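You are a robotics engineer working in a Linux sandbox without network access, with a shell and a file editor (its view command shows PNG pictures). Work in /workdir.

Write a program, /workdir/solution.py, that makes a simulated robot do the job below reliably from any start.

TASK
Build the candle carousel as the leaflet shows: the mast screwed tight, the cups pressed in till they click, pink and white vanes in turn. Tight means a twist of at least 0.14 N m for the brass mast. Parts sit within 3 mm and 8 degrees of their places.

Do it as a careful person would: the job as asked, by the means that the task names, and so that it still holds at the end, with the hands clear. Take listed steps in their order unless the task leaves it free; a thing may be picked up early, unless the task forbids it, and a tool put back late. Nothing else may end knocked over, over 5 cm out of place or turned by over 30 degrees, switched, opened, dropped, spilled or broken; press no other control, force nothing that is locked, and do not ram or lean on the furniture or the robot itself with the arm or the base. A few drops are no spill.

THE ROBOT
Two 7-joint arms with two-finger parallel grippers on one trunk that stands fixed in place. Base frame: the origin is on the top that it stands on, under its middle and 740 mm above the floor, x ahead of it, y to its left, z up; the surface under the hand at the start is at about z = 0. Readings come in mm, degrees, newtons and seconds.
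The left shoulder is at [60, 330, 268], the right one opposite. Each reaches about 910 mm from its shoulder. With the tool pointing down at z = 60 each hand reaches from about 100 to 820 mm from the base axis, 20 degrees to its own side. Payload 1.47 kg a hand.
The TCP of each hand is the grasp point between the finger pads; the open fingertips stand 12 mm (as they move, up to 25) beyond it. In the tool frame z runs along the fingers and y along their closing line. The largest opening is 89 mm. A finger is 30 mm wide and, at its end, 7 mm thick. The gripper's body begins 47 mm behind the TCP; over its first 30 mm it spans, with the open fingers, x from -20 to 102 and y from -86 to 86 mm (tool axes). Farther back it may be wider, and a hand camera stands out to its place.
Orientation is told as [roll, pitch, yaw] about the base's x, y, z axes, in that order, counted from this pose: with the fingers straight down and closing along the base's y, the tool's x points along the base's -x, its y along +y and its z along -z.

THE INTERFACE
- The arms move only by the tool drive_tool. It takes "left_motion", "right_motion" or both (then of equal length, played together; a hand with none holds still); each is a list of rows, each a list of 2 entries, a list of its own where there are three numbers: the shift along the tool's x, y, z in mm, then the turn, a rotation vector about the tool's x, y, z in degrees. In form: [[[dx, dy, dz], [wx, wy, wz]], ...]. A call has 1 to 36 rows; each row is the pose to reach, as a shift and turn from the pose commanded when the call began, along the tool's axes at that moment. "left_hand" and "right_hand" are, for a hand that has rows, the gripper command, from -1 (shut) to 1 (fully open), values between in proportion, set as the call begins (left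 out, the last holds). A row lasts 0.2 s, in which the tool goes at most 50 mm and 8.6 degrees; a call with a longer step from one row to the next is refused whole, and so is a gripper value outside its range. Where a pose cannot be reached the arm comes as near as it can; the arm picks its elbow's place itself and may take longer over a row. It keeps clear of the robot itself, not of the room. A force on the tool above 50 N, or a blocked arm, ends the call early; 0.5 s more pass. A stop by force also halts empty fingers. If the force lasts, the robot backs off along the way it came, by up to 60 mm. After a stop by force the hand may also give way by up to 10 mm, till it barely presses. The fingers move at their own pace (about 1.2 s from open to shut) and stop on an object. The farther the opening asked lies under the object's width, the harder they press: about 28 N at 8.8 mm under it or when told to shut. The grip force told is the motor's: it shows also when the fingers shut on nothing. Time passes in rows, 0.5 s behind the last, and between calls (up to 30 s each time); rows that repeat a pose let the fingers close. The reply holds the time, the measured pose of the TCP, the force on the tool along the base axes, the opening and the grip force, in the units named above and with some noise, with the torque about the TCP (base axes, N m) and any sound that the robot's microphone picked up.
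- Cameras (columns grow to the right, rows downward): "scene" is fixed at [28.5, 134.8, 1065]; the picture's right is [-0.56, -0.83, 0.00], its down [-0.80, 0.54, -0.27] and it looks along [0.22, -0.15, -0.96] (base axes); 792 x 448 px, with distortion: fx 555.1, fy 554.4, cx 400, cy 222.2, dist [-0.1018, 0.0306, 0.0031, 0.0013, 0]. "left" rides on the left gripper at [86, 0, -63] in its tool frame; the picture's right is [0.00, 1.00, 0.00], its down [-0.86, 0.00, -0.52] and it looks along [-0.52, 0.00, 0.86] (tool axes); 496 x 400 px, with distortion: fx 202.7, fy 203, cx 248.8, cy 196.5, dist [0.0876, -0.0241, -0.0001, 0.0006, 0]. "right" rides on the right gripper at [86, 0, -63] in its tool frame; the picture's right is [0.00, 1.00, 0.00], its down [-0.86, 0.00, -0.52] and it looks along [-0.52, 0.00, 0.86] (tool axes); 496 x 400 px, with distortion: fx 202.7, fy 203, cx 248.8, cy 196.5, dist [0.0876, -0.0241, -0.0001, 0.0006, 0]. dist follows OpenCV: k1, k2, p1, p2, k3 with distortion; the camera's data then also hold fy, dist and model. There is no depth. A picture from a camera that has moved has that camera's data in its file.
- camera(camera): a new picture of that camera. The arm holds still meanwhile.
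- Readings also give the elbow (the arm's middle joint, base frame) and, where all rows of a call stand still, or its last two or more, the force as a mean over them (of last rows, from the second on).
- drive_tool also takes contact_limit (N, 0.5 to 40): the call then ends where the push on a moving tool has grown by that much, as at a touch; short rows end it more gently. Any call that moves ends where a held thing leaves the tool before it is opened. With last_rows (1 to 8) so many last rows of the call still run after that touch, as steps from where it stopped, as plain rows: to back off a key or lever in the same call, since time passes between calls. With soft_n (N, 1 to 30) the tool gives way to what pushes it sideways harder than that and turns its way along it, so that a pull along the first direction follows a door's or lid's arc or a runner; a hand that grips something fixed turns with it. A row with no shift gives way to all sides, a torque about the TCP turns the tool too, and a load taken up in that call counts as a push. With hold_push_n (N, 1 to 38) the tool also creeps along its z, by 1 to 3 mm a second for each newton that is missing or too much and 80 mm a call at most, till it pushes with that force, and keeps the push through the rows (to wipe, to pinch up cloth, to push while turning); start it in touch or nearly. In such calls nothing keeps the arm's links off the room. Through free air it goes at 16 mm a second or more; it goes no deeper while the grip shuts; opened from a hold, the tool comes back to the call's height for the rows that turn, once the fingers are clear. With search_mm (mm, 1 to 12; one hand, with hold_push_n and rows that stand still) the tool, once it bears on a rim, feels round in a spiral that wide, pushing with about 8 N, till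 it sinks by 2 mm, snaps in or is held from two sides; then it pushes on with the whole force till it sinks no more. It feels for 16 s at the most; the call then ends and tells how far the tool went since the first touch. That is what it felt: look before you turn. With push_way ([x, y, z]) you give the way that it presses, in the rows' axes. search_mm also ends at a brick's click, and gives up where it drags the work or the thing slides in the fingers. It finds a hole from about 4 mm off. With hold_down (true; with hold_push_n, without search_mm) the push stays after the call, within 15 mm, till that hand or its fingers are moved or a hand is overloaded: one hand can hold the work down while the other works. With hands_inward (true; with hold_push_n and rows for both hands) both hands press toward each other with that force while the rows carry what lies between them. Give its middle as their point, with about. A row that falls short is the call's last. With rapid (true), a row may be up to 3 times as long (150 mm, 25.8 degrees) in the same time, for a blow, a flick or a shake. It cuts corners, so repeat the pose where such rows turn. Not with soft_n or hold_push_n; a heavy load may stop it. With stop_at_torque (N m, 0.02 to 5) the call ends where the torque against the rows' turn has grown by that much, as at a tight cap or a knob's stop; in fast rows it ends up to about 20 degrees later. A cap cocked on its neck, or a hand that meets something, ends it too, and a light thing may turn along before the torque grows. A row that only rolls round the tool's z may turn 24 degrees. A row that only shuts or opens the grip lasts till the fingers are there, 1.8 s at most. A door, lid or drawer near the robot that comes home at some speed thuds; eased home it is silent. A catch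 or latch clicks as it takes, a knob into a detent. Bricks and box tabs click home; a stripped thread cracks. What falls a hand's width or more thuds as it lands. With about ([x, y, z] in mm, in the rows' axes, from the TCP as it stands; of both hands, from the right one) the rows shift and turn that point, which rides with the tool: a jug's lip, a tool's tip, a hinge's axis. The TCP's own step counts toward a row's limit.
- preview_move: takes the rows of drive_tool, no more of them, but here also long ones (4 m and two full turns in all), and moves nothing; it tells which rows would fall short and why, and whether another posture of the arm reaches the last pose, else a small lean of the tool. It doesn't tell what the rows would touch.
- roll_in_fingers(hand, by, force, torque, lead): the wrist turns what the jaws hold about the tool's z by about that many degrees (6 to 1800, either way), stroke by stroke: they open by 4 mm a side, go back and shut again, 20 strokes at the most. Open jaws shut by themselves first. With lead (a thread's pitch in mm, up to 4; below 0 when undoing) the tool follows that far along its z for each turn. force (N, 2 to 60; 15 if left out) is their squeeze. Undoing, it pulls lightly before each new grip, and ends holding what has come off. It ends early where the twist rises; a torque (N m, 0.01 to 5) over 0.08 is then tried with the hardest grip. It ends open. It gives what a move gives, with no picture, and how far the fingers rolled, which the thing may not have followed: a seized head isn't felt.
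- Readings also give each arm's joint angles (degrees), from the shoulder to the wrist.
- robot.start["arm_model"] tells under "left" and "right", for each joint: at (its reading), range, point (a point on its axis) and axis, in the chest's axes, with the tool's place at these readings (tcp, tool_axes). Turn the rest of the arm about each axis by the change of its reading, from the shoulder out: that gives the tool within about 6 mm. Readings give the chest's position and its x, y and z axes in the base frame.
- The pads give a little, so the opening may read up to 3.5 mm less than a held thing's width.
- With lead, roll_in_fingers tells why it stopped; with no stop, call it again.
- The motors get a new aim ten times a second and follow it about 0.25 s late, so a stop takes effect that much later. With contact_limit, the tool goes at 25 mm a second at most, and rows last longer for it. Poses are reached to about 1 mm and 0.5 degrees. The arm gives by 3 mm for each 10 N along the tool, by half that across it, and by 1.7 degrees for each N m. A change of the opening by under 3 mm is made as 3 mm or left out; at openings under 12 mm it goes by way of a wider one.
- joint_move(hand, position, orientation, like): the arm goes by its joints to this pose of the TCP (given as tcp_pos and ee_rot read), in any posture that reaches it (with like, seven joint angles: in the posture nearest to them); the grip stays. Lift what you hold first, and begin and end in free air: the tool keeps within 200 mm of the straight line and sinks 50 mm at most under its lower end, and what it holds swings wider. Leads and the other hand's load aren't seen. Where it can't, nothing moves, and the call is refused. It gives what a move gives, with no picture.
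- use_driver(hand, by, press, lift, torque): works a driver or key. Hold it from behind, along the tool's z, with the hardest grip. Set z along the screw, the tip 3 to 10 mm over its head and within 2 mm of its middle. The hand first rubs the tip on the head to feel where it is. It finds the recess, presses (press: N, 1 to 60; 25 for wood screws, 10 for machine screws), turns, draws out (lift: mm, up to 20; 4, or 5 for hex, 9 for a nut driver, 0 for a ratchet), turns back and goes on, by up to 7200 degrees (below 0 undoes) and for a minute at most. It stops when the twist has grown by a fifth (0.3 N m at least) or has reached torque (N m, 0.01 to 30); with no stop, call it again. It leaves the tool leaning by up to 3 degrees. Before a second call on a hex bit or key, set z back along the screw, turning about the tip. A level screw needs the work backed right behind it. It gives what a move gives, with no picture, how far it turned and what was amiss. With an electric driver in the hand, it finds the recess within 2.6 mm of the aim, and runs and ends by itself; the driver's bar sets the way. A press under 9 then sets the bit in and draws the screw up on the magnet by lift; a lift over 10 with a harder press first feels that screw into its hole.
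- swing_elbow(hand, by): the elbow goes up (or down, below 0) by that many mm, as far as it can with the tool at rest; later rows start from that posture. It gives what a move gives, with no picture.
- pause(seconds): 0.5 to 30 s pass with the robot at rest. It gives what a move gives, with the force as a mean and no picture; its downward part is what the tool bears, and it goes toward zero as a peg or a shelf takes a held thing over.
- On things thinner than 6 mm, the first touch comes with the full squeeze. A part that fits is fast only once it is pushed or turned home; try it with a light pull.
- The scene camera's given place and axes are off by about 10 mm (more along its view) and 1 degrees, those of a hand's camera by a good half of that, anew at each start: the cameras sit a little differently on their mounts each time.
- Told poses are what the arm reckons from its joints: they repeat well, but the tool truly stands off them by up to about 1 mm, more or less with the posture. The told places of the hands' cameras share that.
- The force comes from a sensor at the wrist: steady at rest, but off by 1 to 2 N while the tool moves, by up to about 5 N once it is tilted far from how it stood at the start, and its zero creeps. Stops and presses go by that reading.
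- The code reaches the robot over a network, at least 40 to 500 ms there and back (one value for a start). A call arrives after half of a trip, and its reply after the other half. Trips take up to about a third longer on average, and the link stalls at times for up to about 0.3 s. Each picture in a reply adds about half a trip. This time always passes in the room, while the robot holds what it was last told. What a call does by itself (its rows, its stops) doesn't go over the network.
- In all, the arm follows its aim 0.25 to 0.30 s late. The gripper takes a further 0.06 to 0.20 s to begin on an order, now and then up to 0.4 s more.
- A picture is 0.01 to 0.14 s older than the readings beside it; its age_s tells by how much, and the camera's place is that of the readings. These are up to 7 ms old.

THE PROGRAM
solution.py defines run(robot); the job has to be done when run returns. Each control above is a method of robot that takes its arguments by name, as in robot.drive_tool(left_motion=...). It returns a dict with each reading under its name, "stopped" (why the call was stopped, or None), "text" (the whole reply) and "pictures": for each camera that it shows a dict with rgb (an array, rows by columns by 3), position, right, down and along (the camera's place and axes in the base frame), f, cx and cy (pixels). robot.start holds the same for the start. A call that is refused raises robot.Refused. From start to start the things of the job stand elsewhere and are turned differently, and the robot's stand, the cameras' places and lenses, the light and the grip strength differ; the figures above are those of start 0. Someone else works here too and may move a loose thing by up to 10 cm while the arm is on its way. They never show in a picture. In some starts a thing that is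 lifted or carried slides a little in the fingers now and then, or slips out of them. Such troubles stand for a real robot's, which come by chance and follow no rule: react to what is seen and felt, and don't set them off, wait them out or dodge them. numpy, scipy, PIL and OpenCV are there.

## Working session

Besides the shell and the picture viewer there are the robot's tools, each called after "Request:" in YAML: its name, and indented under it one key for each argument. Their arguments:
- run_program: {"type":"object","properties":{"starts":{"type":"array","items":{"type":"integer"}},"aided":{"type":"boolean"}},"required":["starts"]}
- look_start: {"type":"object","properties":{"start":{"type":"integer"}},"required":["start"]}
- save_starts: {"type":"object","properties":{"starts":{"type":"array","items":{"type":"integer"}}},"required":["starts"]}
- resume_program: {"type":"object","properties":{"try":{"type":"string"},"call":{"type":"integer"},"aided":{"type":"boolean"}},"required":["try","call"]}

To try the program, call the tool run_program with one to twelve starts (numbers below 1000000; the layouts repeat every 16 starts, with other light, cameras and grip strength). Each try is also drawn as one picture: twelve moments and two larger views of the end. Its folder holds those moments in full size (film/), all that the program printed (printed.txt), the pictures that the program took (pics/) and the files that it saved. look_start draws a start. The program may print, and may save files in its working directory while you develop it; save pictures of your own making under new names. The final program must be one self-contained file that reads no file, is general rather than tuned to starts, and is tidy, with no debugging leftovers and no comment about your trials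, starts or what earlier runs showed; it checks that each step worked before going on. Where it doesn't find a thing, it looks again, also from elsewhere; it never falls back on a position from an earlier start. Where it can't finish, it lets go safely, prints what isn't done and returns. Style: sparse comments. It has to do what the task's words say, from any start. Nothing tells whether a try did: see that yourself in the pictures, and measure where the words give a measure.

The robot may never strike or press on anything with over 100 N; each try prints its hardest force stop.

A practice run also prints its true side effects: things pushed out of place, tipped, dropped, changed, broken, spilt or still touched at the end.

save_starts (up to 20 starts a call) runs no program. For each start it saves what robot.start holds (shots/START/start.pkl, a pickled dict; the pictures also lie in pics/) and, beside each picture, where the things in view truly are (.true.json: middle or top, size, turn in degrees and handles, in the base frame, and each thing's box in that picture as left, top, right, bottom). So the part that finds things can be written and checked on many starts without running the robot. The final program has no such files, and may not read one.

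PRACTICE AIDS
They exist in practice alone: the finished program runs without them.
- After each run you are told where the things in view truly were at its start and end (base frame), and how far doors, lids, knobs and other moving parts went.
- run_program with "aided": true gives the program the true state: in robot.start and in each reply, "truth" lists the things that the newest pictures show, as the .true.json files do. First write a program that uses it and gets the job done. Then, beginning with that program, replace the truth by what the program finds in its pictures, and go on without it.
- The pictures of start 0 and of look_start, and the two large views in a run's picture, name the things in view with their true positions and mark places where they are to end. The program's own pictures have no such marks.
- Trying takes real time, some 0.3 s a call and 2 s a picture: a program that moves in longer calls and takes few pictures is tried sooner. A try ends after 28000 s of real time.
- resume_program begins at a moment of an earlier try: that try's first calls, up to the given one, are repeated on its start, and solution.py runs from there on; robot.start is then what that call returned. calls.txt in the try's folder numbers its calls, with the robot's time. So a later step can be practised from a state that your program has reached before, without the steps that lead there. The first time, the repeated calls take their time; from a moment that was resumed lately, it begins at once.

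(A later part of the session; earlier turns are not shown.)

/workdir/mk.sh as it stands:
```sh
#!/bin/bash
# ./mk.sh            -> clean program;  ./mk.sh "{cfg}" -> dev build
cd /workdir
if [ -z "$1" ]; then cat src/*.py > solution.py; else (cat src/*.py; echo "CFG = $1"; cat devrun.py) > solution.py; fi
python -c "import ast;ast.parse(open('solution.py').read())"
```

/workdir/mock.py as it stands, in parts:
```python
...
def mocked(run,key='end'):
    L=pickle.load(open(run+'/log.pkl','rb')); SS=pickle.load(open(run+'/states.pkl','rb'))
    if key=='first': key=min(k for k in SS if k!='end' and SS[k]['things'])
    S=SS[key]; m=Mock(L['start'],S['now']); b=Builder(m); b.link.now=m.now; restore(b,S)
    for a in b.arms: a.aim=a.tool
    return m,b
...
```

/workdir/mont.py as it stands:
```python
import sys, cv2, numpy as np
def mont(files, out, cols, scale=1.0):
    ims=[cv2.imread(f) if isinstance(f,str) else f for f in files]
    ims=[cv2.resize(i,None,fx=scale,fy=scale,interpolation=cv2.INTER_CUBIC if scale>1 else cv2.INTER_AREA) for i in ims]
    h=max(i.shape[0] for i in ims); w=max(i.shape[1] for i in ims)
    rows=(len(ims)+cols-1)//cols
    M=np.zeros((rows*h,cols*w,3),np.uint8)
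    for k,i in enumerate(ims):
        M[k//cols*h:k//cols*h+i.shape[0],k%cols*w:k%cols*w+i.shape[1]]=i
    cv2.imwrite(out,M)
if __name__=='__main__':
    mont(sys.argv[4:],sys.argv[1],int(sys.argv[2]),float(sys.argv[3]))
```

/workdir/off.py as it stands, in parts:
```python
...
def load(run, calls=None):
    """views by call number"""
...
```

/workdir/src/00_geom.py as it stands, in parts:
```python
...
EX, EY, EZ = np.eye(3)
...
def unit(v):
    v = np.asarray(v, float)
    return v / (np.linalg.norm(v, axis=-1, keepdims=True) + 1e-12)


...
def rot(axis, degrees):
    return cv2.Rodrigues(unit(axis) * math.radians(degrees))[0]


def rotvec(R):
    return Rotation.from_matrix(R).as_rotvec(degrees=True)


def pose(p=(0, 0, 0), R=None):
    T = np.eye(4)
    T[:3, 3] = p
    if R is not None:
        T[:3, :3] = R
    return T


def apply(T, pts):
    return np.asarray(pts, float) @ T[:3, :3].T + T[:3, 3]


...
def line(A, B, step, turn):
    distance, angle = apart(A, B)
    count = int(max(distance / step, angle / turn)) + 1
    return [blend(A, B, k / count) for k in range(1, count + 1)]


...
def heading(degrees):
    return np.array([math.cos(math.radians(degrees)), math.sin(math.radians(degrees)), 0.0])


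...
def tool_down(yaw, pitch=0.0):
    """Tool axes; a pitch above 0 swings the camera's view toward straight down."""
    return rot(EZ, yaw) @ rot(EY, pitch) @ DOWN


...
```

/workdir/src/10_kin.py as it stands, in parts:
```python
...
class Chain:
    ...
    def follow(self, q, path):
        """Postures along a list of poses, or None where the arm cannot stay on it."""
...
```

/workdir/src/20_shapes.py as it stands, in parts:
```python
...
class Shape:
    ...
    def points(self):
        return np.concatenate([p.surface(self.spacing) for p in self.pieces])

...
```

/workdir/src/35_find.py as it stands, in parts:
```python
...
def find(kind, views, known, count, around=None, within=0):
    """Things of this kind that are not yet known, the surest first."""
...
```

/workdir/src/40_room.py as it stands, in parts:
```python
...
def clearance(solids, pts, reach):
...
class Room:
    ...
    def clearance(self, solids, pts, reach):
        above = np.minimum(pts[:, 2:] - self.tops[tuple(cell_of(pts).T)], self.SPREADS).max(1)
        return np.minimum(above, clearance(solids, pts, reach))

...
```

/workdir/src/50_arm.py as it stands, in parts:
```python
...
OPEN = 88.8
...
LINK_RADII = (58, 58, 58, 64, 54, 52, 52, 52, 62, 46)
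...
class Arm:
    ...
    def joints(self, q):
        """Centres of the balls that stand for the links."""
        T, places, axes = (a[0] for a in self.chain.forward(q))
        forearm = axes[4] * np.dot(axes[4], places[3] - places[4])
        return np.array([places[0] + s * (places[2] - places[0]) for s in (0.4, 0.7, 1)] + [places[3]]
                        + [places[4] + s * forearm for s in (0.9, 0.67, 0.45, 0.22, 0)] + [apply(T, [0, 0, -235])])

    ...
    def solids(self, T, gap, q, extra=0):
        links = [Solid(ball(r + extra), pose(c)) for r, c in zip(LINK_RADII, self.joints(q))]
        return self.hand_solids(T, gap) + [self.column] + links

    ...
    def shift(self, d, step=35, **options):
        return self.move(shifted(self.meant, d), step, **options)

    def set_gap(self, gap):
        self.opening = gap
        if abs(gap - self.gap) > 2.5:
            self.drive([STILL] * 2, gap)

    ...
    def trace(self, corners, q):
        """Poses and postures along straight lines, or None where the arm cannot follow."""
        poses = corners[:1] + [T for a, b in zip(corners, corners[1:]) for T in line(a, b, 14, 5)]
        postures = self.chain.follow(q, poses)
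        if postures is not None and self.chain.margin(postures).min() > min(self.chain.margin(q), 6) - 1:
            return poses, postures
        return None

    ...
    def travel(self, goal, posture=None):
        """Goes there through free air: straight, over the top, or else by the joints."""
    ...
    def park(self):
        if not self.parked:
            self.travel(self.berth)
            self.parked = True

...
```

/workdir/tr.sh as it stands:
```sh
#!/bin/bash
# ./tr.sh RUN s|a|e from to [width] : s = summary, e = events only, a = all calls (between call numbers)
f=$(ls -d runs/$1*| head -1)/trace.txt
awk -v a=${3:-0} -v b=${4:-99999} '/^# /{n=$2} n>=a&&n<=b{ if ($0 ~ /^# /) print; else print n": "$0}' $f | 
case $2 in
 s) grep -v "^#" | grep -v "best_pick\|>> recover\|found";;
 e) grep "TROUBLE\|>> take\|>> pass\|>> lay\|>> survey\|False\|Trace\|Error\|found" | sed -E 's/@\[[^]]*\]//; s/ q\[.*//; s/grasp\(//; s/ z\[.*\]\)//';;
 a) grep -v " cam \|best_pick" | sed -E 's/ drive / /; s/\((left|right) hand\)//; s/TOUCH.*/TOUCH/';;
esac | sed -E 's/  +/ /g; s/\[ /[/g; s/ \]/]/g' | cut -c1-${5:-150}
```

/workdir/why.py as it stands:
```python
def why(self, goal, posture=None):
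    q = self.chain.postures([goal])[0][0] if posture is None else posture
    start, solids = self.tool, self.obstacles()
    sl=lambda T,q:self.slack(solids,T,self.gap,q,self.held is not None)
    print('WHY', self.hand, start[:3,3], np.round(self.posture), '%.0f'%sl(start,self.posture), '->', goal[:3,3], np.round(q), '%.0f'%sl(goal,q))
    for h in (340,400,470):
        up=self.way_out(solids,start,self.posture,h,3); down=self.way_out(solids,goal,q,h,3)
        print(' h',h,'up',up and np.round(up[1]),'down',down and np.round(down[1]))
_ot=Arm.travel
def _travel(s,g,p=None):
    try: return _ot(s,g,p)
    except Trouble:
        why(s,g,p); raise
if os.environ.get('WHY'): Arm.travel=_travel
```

```bash
cd /workdir && ./tr.sh 033_start0 a 198 205 400; ./tr.sh 033_start0 a 390 395 400;  ./tr.sh 033_start0 a 419 427 400; python - <<'E'
import pickle,numpy as np
L=pickle.load(open('runs/033_start0/log.pkl','rb'))
for k in (200,201,202,203,392,393,394,421,422,423,424,426):
    n,kw,r=L['log'][k-1]
    if 'right_joint angles' in r: print(k,n,r['right_joint angles'],r['right_elbow'])
print([j['range'] for j in L['start']['arm_model']['right']['joints']] if 'joints' in L['start']['arm_model']['right'] else L['start']['arm_model']['right'].keys())
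E
```

```text
# 198 R 7 t530 [152.9 153.6 64.3] [0 0 -79] F [-0.4 0.4 0.2] g 18.8
# 199 R 4 t532 [152. 153.3 109.5] [0 0 -79] F [-0.1 0.4 0.1] g 18.8
200: grip [0. -0. 0.9] [-0. 0.1 -0.] chg 0.6/0.0 q0.67 
200: >> put right choice(1.6 right tilt0 q[54 26 0 113 0 40 -1])
# 201 R 3 t536 [179.9 119.2 139.5] [0 0 -79] F [-0.5 0.5 0.1] g 18.8
# 202 R 8 t537 [179.7 119.1 193.4] [0 0 -79] F [-0.2 0.9 0.1] g 18.8 right hand out of reach, approached as far as the arm can: r
202: !! TROUBLE in put the right arm fell short
202: >> recover
202: ==== step at call 202 mount a cup cpu 58
202: >> put right choice(1.6 right tilt0 q[54 26 0 113 0 40 -1])
# 203 R 4 t538 [179.7 119.1 193.2] [0 0 -79] F [-0.2 0.7 -0.1] g 18.8 right hand out of reach, approached as far as the arm can: r
203: !! TROUBLE in put the right arm fell short
203: >> recover
203: ==== step at call 203 mount a cup cpu 58
203: >> put right choice(1.6 right tilt0 q[54 26 0 113 0 40 -1])
# 204 R 4 t540 [179.8 119.1 193.2] [0 0 -79] F [-0.3 0.6 0.1] g 18.8 right hand out of reach, approached as far as the arm can: r
204: !! TROUBLE in put the right arm fell short
204: >> recover
204: >> lay_down right
# 205 R 12 t543 [198.3 135.5 140.7] [-1 -1 -152] F [-0.4 0.8 0.2] g 18.8
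# 390 R joint 0 t898 [134.9 165.8 339.3] [-2 4 9] F [-0.2 0.5 0.7] g 30.5
# 391 R joint 0 t899 [129.7 163.7 340.2] [0 0 50] F [-0.3 0.7 0.8] g 30.5
# 392 R 7 t902 [129.6 163.7 128.8] [0 0 50] F [0. 0.4 1.2] g 30.5
# 393 R 3 t903 [105.6 191.8 104.6] [0 0 50] F [0.4 0. 0.5] g 30.5 right hand out of reach, approached as far as the arm can: r
# 394 R 2 t904 [105.6 191.6 104.6] [0 0 50] F [0. 0.4 0.8] g 30.5 right hand out of reach, approached as far as the arm can: r
394: !! TROUBLE in take the right arm fell short
394: >> recover
# 395 R 7 contact=12 t905 [105.6 191.4 105.7] [0 0 50] F [-0.1 0.4 0.8] g 30.5 right hand out of reach, approached as far as the arm can: r
395: ==== step at call 395 mount a cup cpu 103
# 419 R joint 0 t950 [129.3 163.7 340.] [0 0 48] F [0. 0.2 0.6] g 30.8
# 420 R 7 t952 [130. 162.9 129.5] [0 0 48] F [-0.2 0.2 1.] g 30.8
# 421 R 3 t953 [106.2 190.6 105.4] [0 0 48] F [0. 0.2 0.5] g 30.8 right hand out of reach, approached as far as the arm can: r
# 422 R 2 t954 [106.3 190.3 105.4] [0 0 48] F [0. 0.3 0.4] g 30.8 right hand out of reach, approached as far as the arm can: r
422: !! TROUBLE in take the right arm fell short
422: >> recover
422: ==== step at call 422 mount a cup cpu 108
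# 423 L 2 left_ha=1.0 t960 [331.4 650.4 419.1] [0 0 -170] F [-0.8 -0.5 -0.2] g 88.8
# 424 R 7 t962 [106.5 190.6 106.4] [0 0 48] F [-0.2 0.1 0.6] g 30.8 right hand out of reach, approached as far as the arm can: r
424: !! TROUBLE in step the right arm fell short
424: >> recover
# 425 R 8 contact=12 t963 [106.5 190.6 107.4] [0 0 48] F [-0.3 0.5 0.3] g 30.8 right hand out of reach, approached as far as the arm can: r
425: ==== step at call 425 mount a cup cpu 112
425: >> survey
# 426 R 7 t964 [106.5 190.5 107.2] [0 0 48] F [-0.2 0.4 0.3] g 30.8 right hand out of reach, approached as far as the arm can: r
426: !! TROUBLE in survey the right arm fell short
426: >> recover
# 427 R 8 contact=12 t965 [106.5 190.5 107.2] [0 0 48] F [-0.1 0.5 0.3] g 30.8 right hand out of reach, approached as far as the arm can: r
427: ==== step at call 427 mount a cup cpu 113
427: >> survey
201 drive_tool [59.3, 5.8, 15.9, 125.8, -1.8, 48.6, -24.4] [88.1, -253.9, 554.0]
202 drive_tool [58.7, 1.2, 16.3, 121.5, -0.1, 57.3, -25.5] [76.9, -273.9, 560.1]
203 drive_tool [58.7, 1.3, 16.3, 121.5, -0.1, 57.3, -25.6] [76.9, -273.9, 560.1]
392 drive_tool [75.7, 12.4, 6.4, 119.0, -1.7, 48.7, -146.8] [82.1, -217.8, 542.9]
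393 drive_tool [77.9, 19.0, 7.6, 114.2, -3.3, 47.0, -142.7] [84.0, -187.1, 527.9]
394 drive_tool [77.9, 18.9, 7.6, 114.3, -3.3, 46.9, -142.7] [84.1, -187.9, 528.1]
421 drive_tool [69.7, 19.4, 16.2, 114.1, -7.1, 47.6, -138.1] [97.1, -189.0, 527.8]
422 drive_tool [69.7, 19.3, 16.2, 114.2, -7.1, 47.5, -138.2] [97.1, -189.0, 527.8]
423 drive_tool [69.7, 19.4, 16.2, 114.2, -7.1, 47.5, -138.2] [97.1, -189.0, 527.8]
424 drive_tool [69.6, 19.2, 16.3, 114.2, -7.0, 47.6, -138.2] [96.0, -189.9, 527.9]
426 drive_tool [69.6, 19.2, 16.3, 114.1, -7.0, 47.8, -138.2] [96.0, -189.9, 527.9]
dict_keys(['at', 'range', 'point', 'axis', 'slides', 'tcp', 'tool_axes'])
```

```bash
cd /workdir && cat src/10_kin.py; ls runs/033_start0; sed -n 200,204p runs/033_start0/calls.txt | cut -c1-300
```

```text
# ---------------------------------------------------------------- arm kinematics

class Chain:
    """Kinematics of one arm; every method works on a batch of postures."""

    def __init__(self, start, hand):
        model = start["arm_model"][hand]
        chest = pose(start["chest position"], np.array(start["chest axes"]).T)
        self.zero = np.array(model["at"], float)
        self.low, self.high = np.array(model["range"], float).T
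        self.points = apply(chest, model["point"])
        self.axes = unit(np.array(model["axis"]) @ chest[:3, :3].T)
        self.tool = tcp_of(start, hand)
        self.shoulder = self.points[0]
        self.skew = np.array([np.cross(np.eye(3), a) for a in self.axes])

    def forward(self, q):
        """Tool poses, and the joints' places and axes."""
        turn = np.radians(np.atleast_2d(q) - self.zero)
        n = len(turn)
        R, t = np.tile(np.eye(3), (n, 1, 1)), np.zeros((n, 3))
        places, axes = np.empty((n, 7, 3)), np.empty((n, 7, 3))
        for i, (K, p) in enumerate(zip(self.skew, self.points)):
            places[:, i], axes[:, i] = R @ p + t, R @ self.axes[i]
            a = turn[:, i, None, None]
            R = R @ (np.eye(3) + np.sin(a) * K + (1 - np.cos(a)) * (K @ K))
            t = places[:, i] - R @ p
        T = np.tile(np.eye(4), (n, 1, 1))
        T[:, :3, :3], T[:, :3, 3] = R @ self.tool[:3, :3], R @ self.tool[:3, 3] + t
        return T, places, axes

    def margin(self, q):
        return np.minimum(q - self.low, self.high - q).min(-1)

    def refine(self, goals, q, steps=40, relax=1.0):
        """Damped least squares; the spare joint eases toward an upright elbow, off the limits."""
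        q = np.array(q, float)
        upright = np.array([0, 0, 1.0, 0, 0.1, 0, 0])
        for step in range(steps + 1):
            T, places, axes = self.forward(q)
            spin = Rotation.from_matrix(goals[:, :3, :3] @ T[:, :3, :3].transpose(0, 2, 1))
            error = np.hstack([(goals[:, :3, 3] - T[:, :3, 3]) / 300, spin.as_rotvec()])
            if step == steps:
                return q, np.abs(error).max(1) < 0.003
            J = np.concatenate([np.cross(axes, T[:, None, :3, 3] - places) / 300, axes], 2)
            pinv = J @ np.linalg.inv(J.transpose(0, 2, 1) @ J + 1e-3 * np.eye(6))
            move = (pinv @ error[..., None])[..., 0]
            if step < steps - 6:
                edge = np.maximum(self.low + 35 - q, 0) - np.maximum(q - self.high + 35, 0)
                wish = relax * np.radians(1.5 * edge - 0.3 * upright * q)
                move += wish - (pinv @ (J.transpose(0, 2, 1) @ wish[..., None]))[..., 0]
            move *= np.minimum(1, 0.5 / (np.abs(move).max(1, keepdims=True) + 1e-9))
            q = np.clip(q + np.degrees(move), self.low + 1, self.high - 1)

    def seeds(self, goal):
        wrist = goal[:3, 3] - 200 * goal[:3, 2]
        swing = np.clip(bearing(wrist - self.shoulder) * np.sign(self.axes[0][2]), -150, 150)
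        plain = goal[2, 2] < -0.9 and norm(wrist - self.shoulder) > 260
        bends = [(0, 70)] if plain else [(0, 70), (80, 60), (-80, 60), (0, -30), (150, 40), (-150, 40)]
        return [[swing, -10, 0, 115, a, b, c] for a, b in bends for c in (-115, 0, 115)]

    def postures(self, goals):
        """For each goal, the postures that reach it, the easiest first."""
        if not goals:
            return []
        seeds = [self.seeds(g) for g in goals]
        owner = np.repeat(np.arange(len(goals)), [len(s) for s in seeds])
        q, ok = self.refine(np.array(goals)[owner], np.concatenate(seeds))
        cost = self.strain(q)
        found = [[] for _ in goals]
        for i in np.argsort(cost):
            if ok[i] and all(np.abs(q[i] - other).max() > 20 for other in found[owner[i]]):
                found[owner[i]].append(q[i])
        return found

    def strain(self, q):
        q = np.atleast_2d(q)
        near = np.maximum(30 - np.minimum(q - self.low, self.high - q), 0) * [1, 1, 1, 0.4, 1, 1, 1]
        straight = np.maximum(50 - q[:, 3], 0) + 0.5 * np.maximum(15 - np.abs(q[:, 5]), 0)
        flipped = np.maximum(np.abs(q[:, 4]) - 105, 0) + 0.5 * np.maximum(-q[:, 5], 0)
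        return (near ** 2).sum(1) / 100 + straight ** 2 / 100 + flipped / 8 + (q[:, 2] / 45) ** 2 + (q[:, 4] / 100) ** 2

    def follow(self, q, path):
        """Postures along a list of poses, or None where the arm cannot stay on it."""
        out = []
        for T in path:
            nxt, ok = self.refine(T[None], [q], steps=8, relax=0.1)
            if not ok[0] or np.abs(nxt[0] - q).max() > 35:
                return None
            q = nxt[0]
            out.append(q)
        return np.array(out)
calls.txt
film
film.png
log.pkl
pics
printed.txt
solution.py
states.pkl
trace.txt
200 532.4 s camera
201 535.5 s drive_tool
202 536.7 s drive_tool
203 538.2 s drive_tool
204 539.6 s drive_tool
```

```bash
cd /workdir && cat > e1.py <<'E'
arm=b.arms[1]
def pv(d,n=6):
    T=arm.tool; rows=[[(T[:3,:3].T@(np.array(d,float)*k/n)).tolist(),[0,0,0]] for k in range(1,n+1)]
    r=spy.robot.preview_move(right_motion=rows); print(d,r['text'][:700])
pv([0,0,150]); pv([60,0,0]); pv([0,0,-60]); pv([-60,0,0]);pv([0,100,0]);pv([0,-100,0])
print(b.link.now['text'][:1500])
E
./mk.sh "{'try':'033_start0','call':200,'exp':'e1.py'}"; grep -n "out of reach" runs/0[0-2]*/printed.txt | head -3 | cut -c1-400; python - <<'E'
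import pickle
L=pickle.load(open('/workdir/runs/033_start0/log.pkl','rb'))
print(L['log'][201][2].keys()); print(L['log'][201][2]['stopped']); print(L['start']['arm_model']['right']['range']); print(L['log'][201][2]['left_joint angles'],L['log'][201][2]['left_elbow'])
E
```

```text
dict_keys(['stopped', 'time_s', 'left_tcp_pos', 'left_ee_rot', 'left_wrist_force', 'left_torque', 'left_finger_gap', 'left_grasp_force', 'left_joint angles', 'left_elbow', 'right_tcp_pos', 'right_ee_rot', 'right_wrist_force', 'right_torque', 'right_finger_gap', 'right_grasp_force', 'right_joint angles', 'right_elbow', 'right hand out of reach, approached as far as the arm can', "right joints allow a turn about the tool's z of", 'chest position', 'chest axes', 'truth', 'pictures'])
None
[[-175.0, 175.0], [-116.0, 118.0], [-175.0, 175.0], [-3.0, 181.0], [-175.0, 175.0], [-95.0, 178.0], [-175.0, 175.0]]
[-34.1, -9.2, -13.6, 94.8, -2.1, 94.0, -37.9] [56.1, 342.0, 564.9]
```

Request:
resume_program:
  try: "033_start0"
  call: 202

```text
start 0: the program ran to its end; ended at 539 s after 6 calls; force stops 0; side effects: carousel cup is still touched; picture: runs/034_start0/film.png
truly, at the start (base frame, mm): carousel base middle [322.0, 78.0, 17.0], turned -104.0 degrees; toadstool deck middle [377.0, 364.0, 28.0], turned -92.0 degrees; red chime candle middle [276.0, 389.0, 39.0], turned -92.0 degrees; red chime candle middle [274.0, 349.0, 39.0], turned -92.0 degrees; red chime candle middle [273.0, 309.0, 39.0], turned -92.0 degrees; red chime candle middle [272.0, 269.0, 39.0], turned -92.0 degrees; rotor hub middle [229.0, -141.0, 46.0], turned -90.0 degrees; pink vane middle [429.0, -81.0, 31.0], turned -90.0 degrees; white vane middle [146.0, -131.0, 8.0], turned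 101.0 degrees; pink vane middle [180.0, -35.0, 17.0], turned -72.0 degrees; white vane middle [263.0, -276.0, 15.0], turned -69.0 degrees; pink vane middle [317.0, -192.0, 24.0], turned 138.0 degrees; white vane middle [485.0, -201.0, 8.0], turned -138.0 degrees; brass mast middle [380.0, 276.0, 92.0], turned -92.0 degrees; brass candle cup middle [100.0, 198.0, 13.0], turned -85.0 degrees; brass candle cup middle [142.0, 436.0, 13.0], turned 97.0 degrees
truly, at the end (base frame, mm): carousel base middle [322.0, 79.0, 17.0], turned 160.0 degrees; toadstool deck middle [322.0, 78.0, 68.0], turned -168.0 degrees; red chime candle middle [276.0, 389.0, 39.0], turned -92.0 degrees; red chime candle middle [274.0, 349.0, 39.0], turned -92.0 degrees; red chime candle middle [273.0, 309.0, 39.0], turned -92.0 degrees; red chime candle middle [272.0, 269.0, 39.0], turned -92.0 degrees; rotor hub middle [229.0, -141.0, 46.0], turned -90.0 degrees; pink vane middle [429.0, -81.0, 31.0], turned -90.0 degrees; white vane middle [146.0, -131.0, 8.0], turned 101.0 degrees; white vane middle [263.0, -276.0, 15.0], turned -69.0 degrees; pink vane middle [317.0, -192.0, 24.0], turned 138.0 degrees; white vane middle [485.0, -201.0, 8.0], turned -138.0 degrees; brass mast middle [322.0, 79.0, 102.0], turned -138.0 degrees; brass candle cup middle [100.0, 198.0, 13.0], turned -85.0 degrees; brass candle cup middle [347.0, 26.0, 26.0], turned -5.0 degrees; brass candle cup middle [142.0, 92.0, 13.0], turned 69.0 degrees
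[0, 0, 150] right hand would fall short: row 1, 2, 3, 4, 5, 6 (row 1: the arm would meet the other arm; short by 25.0 mm and 0.0 degrees; another posture of the arm reaches the last pose)
[60, 0, 0] every row is in reach
[0, 0, -60] every row is in reach
[-60, 0, 0] right hand would fall short: row 1, 2, 3, 4, 5, 6 (row 1: the arm would meet the other arm; short by 10.0 mm and 0.0 degrees; no clear posture reaches the last pose from here; it does with the tool turned by [17.0, 25.0, 0.0] degrees about the base axes)
[0, 100, 0] right hand would fall short: row 1, 2, 3, 4, 5, 6 (row 1: the arm would meet the other arm; short by 17.0 mm and 0.0 degrees; no clear posture reaches the last pose from here; it does with the tool turned by [-6.0, 29.0, 0.0] degrees about the base axes)
[0, -100, 0] every row is in reach
time_s: 536.7
left_tcp_pos: [331.2, 649.4, 420.5]
left_ee_rot: [0.0, 0.1, -170.1]
left_wrist_force: [-1.1, 0.1, -0.5]
left_torque: [-0.02, -0.16, -0.01]
left_finger_gap: 28.8
left_grasp_force: 0.0
left_joint angles: [-34.1, -9.2, -13.6, 94.8, -2.1, 94.0, -37.9]
left_elbow: [56.1, 342.0, 565.1]
right_tcp_pos: [179.8, 119.3, 193.2]
right_ee_rot: [-0.2, 0.1, -79.4]
right_wrist_force: [-0.2, 0.9, 0.1]
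right_torque: [-0.11, -0.03, 0.0]
right_finger_gap: 18.8
right_grasp_force: 27.7
right_joint angles: [58.7, 1.2, 16.3, 121.5, -0.1, 57.3, -25.5]
right_elbow: [77.2, -274.0, 560.1]
right hand out of reach, approached as far as the arm can: row 2 (row 2: the arm would meet the other arm; short by 4.0 mm and 0.0 degrees)
right joints allow a turn about the tool's z of: [200.0, 0.0]
chest position: [-0.0, 0.0, 268.2]
chest axes: [[1.0, 0.0, 0.0], [0.0, 1.0, 0.0], [0.0, 0.0, 1.0]]
calls 200 pics 0 cpu 1 left 14
```

```bash
cd /workdir && cat > e1.py <<'E'
import re
arm=b.arms[1]; arm.held=None
arm.shift([80,-100,0]); arm.shift([100,0,80])
out=[]
for name,target,froms in (('other',[60,330],([330,100],[400,300])),('trunk',[0,0],([400,0],[300,120])),('own',[60,-330],([400,-200],))):
  for f in froms:
    for z in (40,130,230,340):
        line_=[]
        for yaw in (-170,-125,-80,-35,10,55):
            A=pose([*f,z],tool_down(yaw)); B=pose([*target,z],tool_down(yaw))
            rows=[inv(arm.tool)@T for T in (A,B)]
            t=spy.robot.preview_move(right_motion=[[T[:3,3].tolist(),rotvec(T[:3,:3]).tolist()] for T in rows])['text']
            m=re.search(r'\(row (\d): (.*?); short by ([\d.]+) mm and ([\d.]+)',t)
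            if not m or m.group(1)!='2': line_.append('--'); continue
            d=float(m.group(3)); L=pose(B[:3,3]+d*unit(A[:3,3]-B[:3,3]),A[:3,:3])
            way=arm.trace([arm.tool,A],arm.posture); q=None
            if way:
                Q=arm.chain.follow(way[1][-1],line(A,L,14,5)); q=None if Q is None else Q[-1]
            out.append((name,L,q,m.group(2)))
            line_.append('%s%d'%(m.group(2).split()[-2][:2],d))
        print(name,f,z,' '.join(line_))
pickle.dump((out,b.link.now['left_joint angles']),open('keep.pkl','wb')); print(set(o[3] for o in out))
E
./mk.sh "{'try':'033_start0','call':200,'exp':'e1.py'}"
```

```text
(no output)
```

Request:
resume_program:
  try: "033_start0"
  call: 202

```text
start 0: the program ran to its end; ended at 579 s after 122 calls; force stops 0; side effects: carousel cup is still touched; picture: runs/035_start0/film.png
truly, at the start (base frame, mm): carousel base middle [322.0, 78.0, 17.0], turned -104.0 degrees; toadstool deck middle [377.0, 364.0, 28.0], turned -92.0 degrees; red chime candle middle [276.0, 389.0, 39.0], turned -92.0 degrees; red chime candle middle [274.0, 349.0, 39.0], turned -92.0 degrees; red chime candle middle [273.0, 309.0, 39.0], turned -92.0 degrees; red chime candle middle [272.0, 269.0, 39.0], turned -92.0 degrees; rotor hub middle [229.0, -141.0, 46.0], turned -90.0 degrees; pink vane middle [429.0, -81.0, 31.0], turned -90.0 degrees; white vane middle [146.0, -131.0, 8.0], turned 101.0 degrees; pink vane middle [180.0, -35.0, 17.0], turned -72.0 degrees; white vane middle [263.0, -276.0, 15.0], turned -69.0 degrees; pink vane middle [317.0, -192.0, 24.0], turned 138.0 degrees; white vane middle [485.0, -201.0, 8.0], turned -138.0 degrees; brass mast middle [380.0, 276.0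, 92.0], turned -92.0 degrees; brass candle cup middle [100.0, 198.0, 13.0], turned -85.0 degrees; brass candle cup middle [142.0, 436.0, 13.0], turned 97.0 degrees
truly, at the end (base frame, mm): carousel base middle [322.0, 79.0, 17.0], turned 160.0 degrees; toadstool deck middle [322.0, 78.0, 68.0], turned -168.0 degrees; red chime candle middle [276.0, 389.0, 39.0], turned -92.0 degrees; red chime candle middle [274.0, 349.0, 39.0], turned -92.0 degrees; red chime candle middle [273.0, 309.0, 39.0], turned -92.0 degrees; red chime candle middle [272.0, 269.0, 39.0], turned -92.0 degrees; rotor hub middle [229.0, -141.0, 46.0], turned -90.0 degrees; pink vane middle [429.0, -81.0, 31.0], turned -90.0 degrees; white vane middle [146.0, -131.0, 8.0], turned 101.0 degrees; pink vane middle [180.0, -35.0, 17.0], turned -72.0 degrees; white vane middle [263.0, -276.0, 15.0], turned -69.0 degrees; pink vane middle [317.0, -192.0, 24.0], turned 138.0 degrees; white vane middle [485.0, -201.0, 8.0], turned -138.0 degrees; brass mast middle [322.0, 79.0, 102.0], turned -138.0 degrees; brass candle cup middle [100.0, 198.0, 13.0], turned -85.0 degrees; brass candle cup middle [347.0, 26.0, 26.0], turned -5.0 degrees
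other [330, 100] 40 ot170 ot170 ot170 ot177 ot170 ot170
other [330, 100] 130 ot181 ot187 ot181 ot212 ot175 ot181
other [330, 100] 230 ot187 ot195 ot187 ot245 ot195 ot195
other [330, 100] 340 ot157 ot183 ot169 ot209 ot173 ot183
other [400, 300] 40 ot158 ot146 ot146 ot174 ro178 ot146
other [400, 300] 130 ot146 ot146 ot145 ot162 ot166 ot155
other [400, 300] 230 -- -- -- -- -- --
other [400, 300] 340 -- -- -- -- -- --
trunk [400, 0] 40 ro71 ro78 ro94 ro76 ro121 ro83
trunk [400, 0] 130 ro49 ro44 ro61 ro40 ro97 ro50
trunk [400, 0] 230 ro22 ro19 ro36 ro14 ro72 ro23
trunk [400, 0] 340 -- -- ro8 -- ro44 --
trunk [300, 120] 40 ro72 ro76 ro95 ro85 ro121 ro76
trunk [300, 120] 130 ro48 ro43 ro64 ro51 ro101 ro45
trunk [300, 120] 230 ro23 ro16 ro38 ro19 ro75 ro25
trunk [300, 120] 340 -- -- ro9 -- ro48 --
own [400, -200] 40 ro193 ro193 ro193 ro193 ro193 th170
own [400, -200] 130 ro131 ro127 ro127 ro125 ro174 ro128
own [400, -200] 230 ro109 ro108 ro132 ro127 ro164 ro137
own [400, -200] 340 ro67 ro65 ro68 ro68 ro70 ro73
{'joint 2, 4 at its end (1 is at the shoulder)', 'the arm would meet the other arm', "the arm would meet the robot's body"}
calls 202 pics 0 cpu 8 left 14
```

```bash
cd /workdir && cat > t40.py <<'E'
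exec(open('mock.py').read().split("if __name__")[0])
m,b=mocked('runs/035_start0'); out,ql=pickle.load(open('runs/035_start0/keep.pkl','rb'))
arm,left=b.arms[1],b.arms[0]
col=[left.column]; links=left.solids(left.tool,OPEN,np.array(ql))[4:]
res=collections.defaultdict(list)
for name,L,q,why in out:
    if 'joint' in why: continue
    pts,need=arm.cloud(19); P=apply(L,pts)
    S={'other':[col,links],'trunk':[b.room.trunk],'own':[[arm.column]]}[name if 'other' not in why else 'other']
    if name=='other' and 'other' not in why: S=[b.room.trunk]
    r=[]
    for s in S:
        r.append('%3.0f'%clearance(s,P,200).min())
        r.append('%3.0f'%((clearance(s,arm.joints(q),300)-LINK_RADII).min()) if q is not None else '  -')
    res[name,round(L[2,3])].append('/'.join(x.strip() for x in r))
for k,v in res.items(): print(k,' '.join(v))
print(arm.chain.points.round(), left.joints(np.array(ql)).round())
E
python t40.py
```

```text
('other', 40) 40/48/140/95 37/48/139/95 30/48/140/95 0/55/143/102 40/48/141/95 37/48/139/95 34/22/138/77 15/15/131/68 13/17/131/70 17/37/146/94 200/61 15/23/131/81
('other', 130) 50/59/100/78 48/65/97/83 26/59/100/78 21/90/126/105 44/53/96/72 42/-/92/- 10/15/76/40 12/16/75/41 11/16/69/42 -6/28/89/57 -21/32/94/61 21/-/83/-
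('other', 230) 56/89/83/87 56/89/81/94 31/89/80/87 54/123/93/138 61/89/90/94 56/-/80/-
('other', 340) 42/195/60/56 52/195/63/80 54/195/55/67 65/199/52/104 52/195/59/71 52/-/63/-
('trunk', 40) -23/-14 -12/-7 -6/8 -7/-9 -28/29 -7/- -23/-17 -11/-16 -5/-8 -6/-14 -26/10 -9/-15
('trunk', 130) -32/-35 -36/-40 -33/-24 -34/-44 -34/11 -35/- -34/-35 -36/-40 -31/-24 -36/-32 -32/-9 -36/-
('trunk', 230) -35/-61 -36/-64 -36/-48 -35/-69 -35/-13 -35/- -35/-60 -36/-67 -36/-45 -36/-64 -34/-22 -34/-
('trunk', 340) -35/-75 -33/-40 -36/-74 -33/-35
('own', 40) 58/- 62/- 60/- 63/- 15/-
('own', 130) -3/- -4/- -7/- -5/- -17/-25 -20/-
('own', 230) -22/-18 -22/-18 -7/-21 -3/-21 -23/-21 -14/-
('own', 340) -15/-19 -15/-20 -15/-21 -15/-21 -15/-18 -15/-
[[  60. -330.  268.]
 [  60. -330.  268.]
 [  50. -423.  546.]
 [  94. -398.  556.]
 [ 378. -199.  498.]
 [ 378. -199.  498.]
 [ 437. -152.  401.]] [[ 44. 320. 384.]
 [ 33. 312. 471.]
 [ 21. 304. 557.]
 [ 56. 342. 566.]
 [ 73. 365. 645.]
 [126. 423. 651.]
 [176. 479. 656.]
 [229. 537. 662.]
 [280. 593. 668.]
 [331. 649. 656.]]
```

```bash
cd /workdir && python - <<'E'
import pickle,numpy as np,glob
for run in sorted(glob.glob('runs/02[4-9]*')+glob.glob('runs/03[0-3]*')):
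    try: L=pickle.load(open(run+'/log.pkl','rb'))
    except Exception as e: continue
    last=-9
    for k,(n,kw,r) in enumerate(L['log'],L.get('first',0)+1):
        for key,v in r.items():
            if 'out of reach' in key:
                h=key.split()[0]
                if k>last+8: print(run[5:],k,h[0],np.round(r[h+'_tcp_pos']).astype(int),np.round(r[h+'_ee_rot']).astype(int),np.round(r[h+'_joint angles']).astype(int),str(v)[str(v).find(':'):][:80])
                last=k
E
./tr.sh 033_start1 a 303 320 150
```

```text
024_start0 344 r [152 154 146] [   0    0 -101] [ 65  10  14 119  -3  51   3] : the arm would meet the other arm; short by 10.0 mm and 0.0 degrees)
033_start0 202 r [180 119 193] [  0   0 -79] [ 59   1  16 122   0  57 -26] : the arm would meet the other arm; short by 4.0 mm and 0.0 degrees)
033_start0 372 r [ 98 182 116] [ 0  0 60] [  74   16   12  116   -5   48 -151] : the arm would meet the other arm; short by 8.0 mm and 0.0 degrees)
033_start0 393 r [106 192 105] [ 0  0 50] [  78   19    8  114   -3   47 -143] : the arm would meet the other arm; short by 10.0 mm and 0.0 degrees)
033_start0 421 r [106 191 105] [ 0  0 48] [  70   19   16  114   -7   48 -138] : the arm would meet the other arm; short by 11.0 mm and 0.0 degrees)
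033_start1 169 r [212 235 303] [   0    0 -180] [74 22  2 75  0 82 75] : the arm would meet the other arm; short by 24.0 mm and 0.0 degrees)
033_start1 195 r [193 226 378] [   0    0 -123] [71 23  8 63 -3 95 21] : the arm would meet the other arm; short by 11.0 mm and 0.0 degrees)
033_start1 423 l [143 253  46] [  0 -48 110] [ 52  -1   7 161  -9  68  -4] : the arm would meet the robot's body; short by 7.0 mm and 0.0 degrees)
033_start1 473 r [142 263  53] [  0 -25 123] [ 46  36  34 115   0  19 129] : the arm would meet the robot's body; short by 6.0 mm and 0.0 degrees)
303: track cup@[158. 124.2 13.] t0 y-38 q0.79 True 
303: >> take cup@[158. 124.2 13.] t0 y-38 q0.79 choice(5.6 right grasp(w19.4 z[-0. -0. -1.] y[1. 0.3 0.]) tilt0 q[78 17 0 130 0 33 11]) 
# 304 L 7 t742 [156.4 113.4 339.8] [0 0 60] F [0.4 -0.2 0.6] g 88.5
# 305 L joint 0 t744 [319.1 195. 381.5] [-1 0 104] F [0.4 0. 0.] g 88.5
# 306 L joint 0 t746 [406.7 398.3 407.8] [-1 0 147] F [0.4 -0.5 0.5] g 88.5
# 307 L joint 0 t748 [329.6 650.4 420.1] [0 0 -170] F [0.7 -0.1 0.2] g 88.5
# 308 R joint 0 t750 [469.8 -463.3 400.7] [0 0 -171] F [0.1 0.5 0.5] g 28.8
# 309 R joint 0 t753 [490.9 -225.6 381.3] [0 0 -152] F [0.1 0.5 0.1] g 28.8
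# 310 R joint 0 t754 [376.3 -4.9 360.4] [0 0 -133] F [0. 0.9 -0.5] g 28.8
# 311 R joint 0 t757 [158.8 123.4 339.9] [0 0 -113] F [0. 0.4 0.5] g 28.8
# 312 R 8 t760 [157. 124.4 99.2] [0 0 -113] F [0.1 0.4 0.4] g 28.8
313: track cup@[158.1 124.5 12.6] t0 y-48 q0.81 True 
# 314 R 4 t762 [158.7 124.7 73.4] [0 0 -123] F [0.3 0.7 0.5] g 28.8
# 315 R 2 t763 [157.4 124.4 71.3] [0 0 -123] F [0. 0.3 0.3] g 28.8
# 316 R 2 t764 [157.5 124.6 68.5] [0 0 -123] F [0.2 0.2 0.4] g 28.8
# 317 R 7 contact=4 t766 [157.9 124.3 38.6] [0 0 -123] F [0. 0.5 0.6] g 28.8
# 318 R 3 right_h=-1.0 t768 [158.1 124.2 39.5] [0 0 -123] F [-0.3 0.3 0.6] g 0.0
318: !! TROUBLE in take the fingers did not close on the cup
318: >> recover
# 319 R 2 right_h=-0.32 t770 [158.1 124.2 39.5] [0 0 -123] F [-0.1 0.2 0.7] g 30.0
# 320 R 7 contact=12 t772 [158.1 124.8 69.2] [0 0 -123] F [0. 0.5 0.2] g 30.0
320: ==== step at call 320 mount a cup cpu 74
320: >> survey
```

```bash
cd /workdir && ./tr.sh 033_start1 s 362 425 130 | head -30; cat > t41.py <<'E'
exec(open('off.py').read())
run=sys.argv[1]; calls=[int(c) for c in sys.argv[2].split(',')]
SS,V=load(run,calls)
from mont import mont
ims=[]
for k in calls:
    if k in V:
        im=V[k].rgb[...,::-1].copy(); cv2.putText(im,str(k),(5,20),0,.7,(0,255,255),2); ims.append(im)
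while len(ims)%3: ims.append(ims[0]*0)
cv2.imwrite('v/a.png',np.vstack([np.hstack(ims[i:i+3]) for i in range(0,len(ims),3)]))
E
grep " cam " runs/033_start1/trace.txt | awk '{printf "%s%s ",$2,$4}'
```

```text
362: track base@[334.5 58.3 17.5] t0 y27 q0.86 True TRUE [0.5 -0.3 -0.5] t0 y-108
370: track cup@[120.4 218.5 12.] t44 y102 q0.81 True 
370: >> take cup@[120.4 218.5 12.] t44 y102 q0.81 choice(9.3 left grasp(w19.4 z[-0.4 0.1 -0.9] y[-0.3 -1. 0.]) tilt23 q[51 -21 4 1
374: track cup@[120.4 218.5 12.2] t45 y109 q0.78 True 
382: grip [0.1 0. 0.7] [0. 0.3 -0.] chg 0.6/0.0 q0.60 
382: >> put left choice(1.6 left tilt25 q[47 28 0 108 0 69 -1])
389: grip [0.3 0. 0.9] [0. 0.3 -0.] chg 0.3/0.0 q0.54 
389: track base@[334.3 59.5 17.5] t0 y26 q0.79 True TRUE [0.7 -1.5 -0.5] t0 y-108
391: grip [0.2 0. 0.8] [0. 0.3 -0.] chg 0.1/0.0 q0.59 
391: track base@[334.1 59.4 17.5] t0 y26 q0.78 True TRUE [0.9 -1.4 -0.5] t0 y-108
399: sink cup aim [-0. 0.] at [1.6 -0.4 3.5] IN cam [1. -0.]
409: track base@[334.3 58.9 17.5] t0 y26 q0.75 True TRUE [0.7 -0.9 -0.5] t0 y-108
409: in_place cup [0.7 -0. 1.8] [-0. 0. 16.4] True
409: ==== step at call 409 mount a cup cpu 91
416: track cup@[136.5 269.2 12.7] t0 y-11 q0.74 True 
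416: >> take cup@[136.5 269.2 12.7] t0 y-11 q0.74 choice(11.3 left grasp(w19.4 z[-0.4 0.6 -0.7] y[-0.9 -0.5 0.]) tilt48 q[59 -1 0 
419: track cup@[136.6 269.2 12.7] t0 y-11 q0.72 True 
424: !! TROUBLE in take the left arm fell short
425: ==== step at call 425 mount a cup cpu 95
425: >> survey
7l 9l 11l 14l 16l 21l 25r 27r 29r 32r 34r 36r 38r 40r 45r 53r 56r 58r mast[-0. 72r 74r 82l 97l 99l 104l 112l 115l 117l deck[-0. 126l deck[ 137l deck[1.5 146l deck[-2. 160l 162l 183r 205l 207l 211r 219r 223r 225r cup[-0. 243r 245r 249r 254r 259r 267r 272r 274r cup[ 291r 293r 301l 303l 313r 327l 329l 331l 334l 338l 343l 348r 350r 352r 355r 357r 362r 368l 370l 374l 382l 389l 391l cup[-0. 407l 409l 414l 416l 419l 429l 431l 433l 440l 442l 444l 447r 452r 454r 457r 459r 461r 464r 466r 469r 
```

```bash
cd /workdir && python t41.py 033_start1 301,303,313,368,370,374
```

```text
(no output)
```

View /workdir/v/a.png

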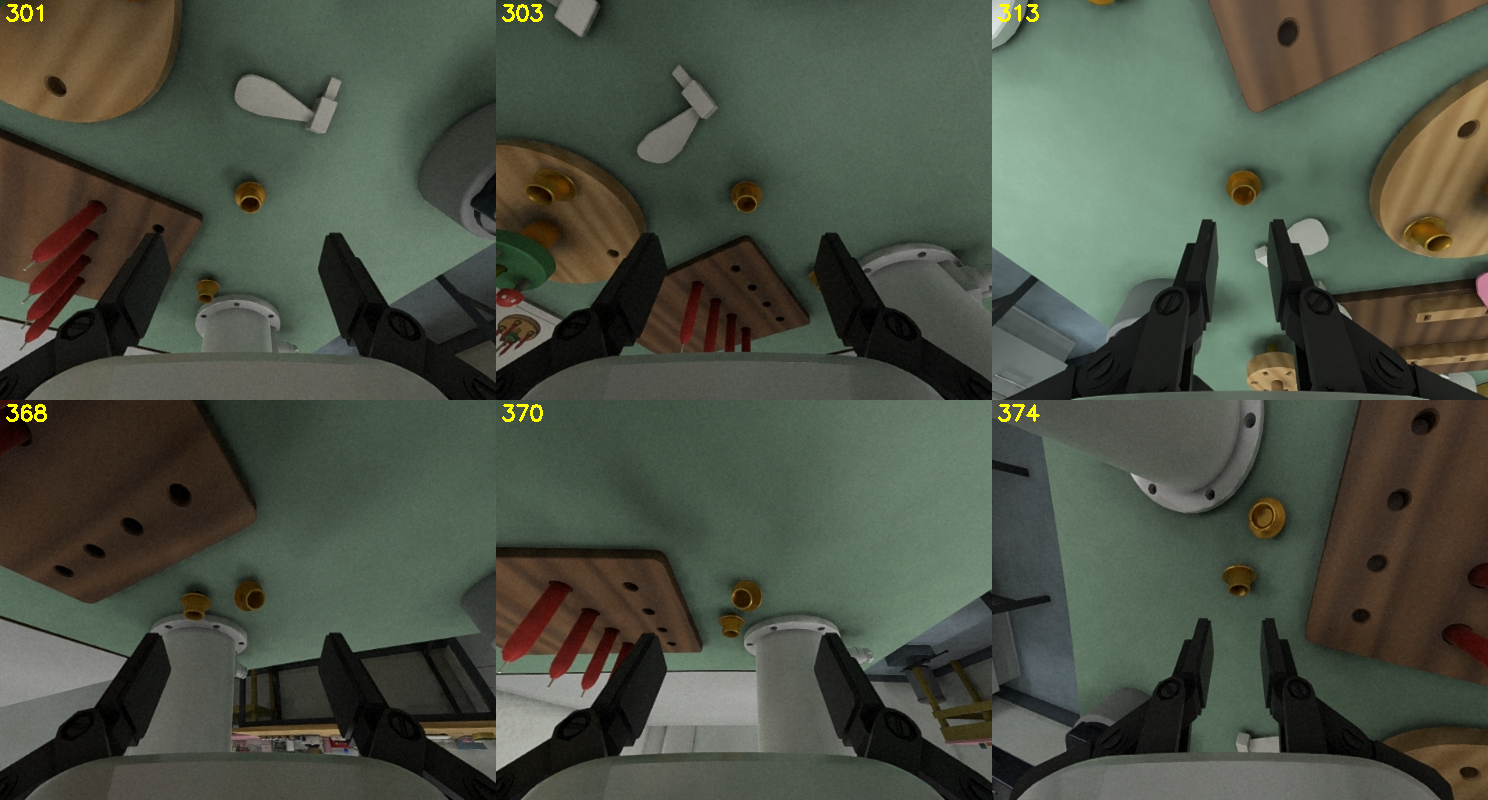

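```bash
cd /workdir && cat > e1.py <<'E'
import re
L_,R_=b.arms; R_.held=None; R_.set_gap(30)
R_.shift([80,-100,0]); R_.shift([100,0,80]); R_.park()
rng=np.random.default_rng(0); out=[]
for arm in (L_,R_):
    arm.partner.park(); arm.set_gap(30)
    arm.travel(pose([340,arm.side*200,300],tool_down(180)))
    for target,n in ((arm.chain.shoulder,70),(arm.partner.chain.shoulder,60)):
        for k in range(n):
            side=np.sign(target[1])
            br=side*(rng.uniform(-85,60) if target is arm.chain.shoulder else rng.uniform(-80,-5)); z=rng.choice([25,40,110,200]); lean=rng.choice([0,25,48]) if target is not arm.chain.shoulder else rng.choice([25,48])
            R=tool_down(br+180+rng.uniform(-75,75),-lean) if lean else tool_down(rng.uniform(0,360))
            if lean and np.dot(R[:,2],heading(br))>0: R=rot(EZ,180)@R
            A=pose(target*[1,1,0]+280*heading(br)+z*EZ,R); B=pose(target*[1,1,0]+40*heading(br)+z*EZ,R)
            rows=[inv(arm.tool)@T for T in (A,B)]
            t=spy.robot.preview_move(**{arm.hand+'_motion':[[T[:3,3].tolist(),rotvec(T[:3,:3]).tolist()] for T in rows]})['text']
            m=re.search(r'\(row (\d): (.*?); short by ([\d.]+) mm and ([\d.]+)',t)
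            if not m or m.group(1)!='2': continue
            d=float(m.group(3)); L=pose(B[:3,3]+d*unit(A[:3,3]-B[:3,3]),A[:3,:3])
            way=arm.trace([arm.tool,A],arm.posture); q=None
            if way:
                Q=arm.chain.follow(way[1][-1],line(A,L,14,5)); q=None if Q is None else Q[-1]
            out.append((arm.hand,target is arm.chain.shoulder,L,q,m.group(2),br,lean,d,arm.partner.posture))
pickle.dump(out,open('keep.pkl','wb')); print(len(out))
E
./mk.sh "{'try':'033_start0','call':200,'exp':'e1.py'}"
```

```text
(no output)
```

Request:
resume_program:
  try: "033_start0"
  call: 202

```text
start 0: the program ran to its end; ended at 647 s after 268 calls; force stops 0; side effects: none; picture: runs/036_start0/film.png
truly, at the start (base frame, mm): carousel base middle [322.0, 78.0, 17.0], turned -104.0 degrees; toadstool deck middle [377.0, 364.0, 28.0], turned -92.0 degrees; red chime candle middle [276.0, 389.0, 39.0], turned -92.0 degrees; red chime candle middle [274.0, 349.0, 39.0], turned -92.0 degrees; red chime candle middle [273.0, 309.0, 39.0], turned -92.0 degrees; red chime candle middle [272.0, 269.0, 39.0], turned -92.0 degrees; rotor hub middle [229.0, -141.0, 46.0], turned -90.0 degrees; pink vane middle [429.0, -81.0, 31.0], turned -90.0 degrees; white vane middle [146.0, -131.0, 8.0], turned 101.0 degrees; pink vane middle [180.0, -35.0, 17.0], turned -72.0 degrees; white vane middle [263.0, -276.0, 15.0], turned -69.0 degrees; pink vane middle [317.0, -192.0, 24.0], turned 138.0 degrees; white vane middle [485.0, -201.0, 8.0], turned -138.0 degrees; brass mast middle [380.0, 276.0, 92.0], turned -92.0 degrees; brass candle cup middle [100.0, 198.0, 13.0], turned -85.0 degrees; brass candle cup middle [142.0, 436.0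, 13.0], turned 97.0 degrees
truly, at the end (base frame, mm): carousel base middle [322.0, 79.0, 17.0], turned 160.0 degrees; toadstool deck middle [322.0, 78.0, 68.0], turned -168.0 degrees; red chime candle middle [276.0, 389.0, 39.0], turned -92.0 degrees; red chime candle middle [274.0, 349.0, 39.0], turned -92.0 degrees; red chime candle middle [273.0, 309.0, 39.0], turned -92.0 degrees; red chime candle middle [272.0, 269.0, 39.0], turned -92.0 degrees; rotor hub middle [229.0, -141.0, 46.0], turned -90.0 degrees; pink vane middle [429.0, -81.0, 31.0], turned -90.0 degrees; white vane middle [146.0, -131.0, 8.0], turned 101.0 degrees; pink vane middle [180.0, -35.0, 17.0], turned -72.0 degrees; white vane middle [263.0, -276.0, 15.0], turned -69.0 degrees; pink vane middle [317.0, -192.0, 24.0], turned 138.0 degrees; white vane middle [485.0, -201.0, 8.0], turned -138.0 degrees; brass mast middle [322.0, 79.0, 102.0], turned -138.0 degrees; brass candle cup middle [100.0, 198.0, 13.0], turned -85.0 degrees; brass candle cup middle [347.0, 26.0, 26.0], turned -5.0 degrees
244
calls 208 pics 0 cpu 22 left 14
```

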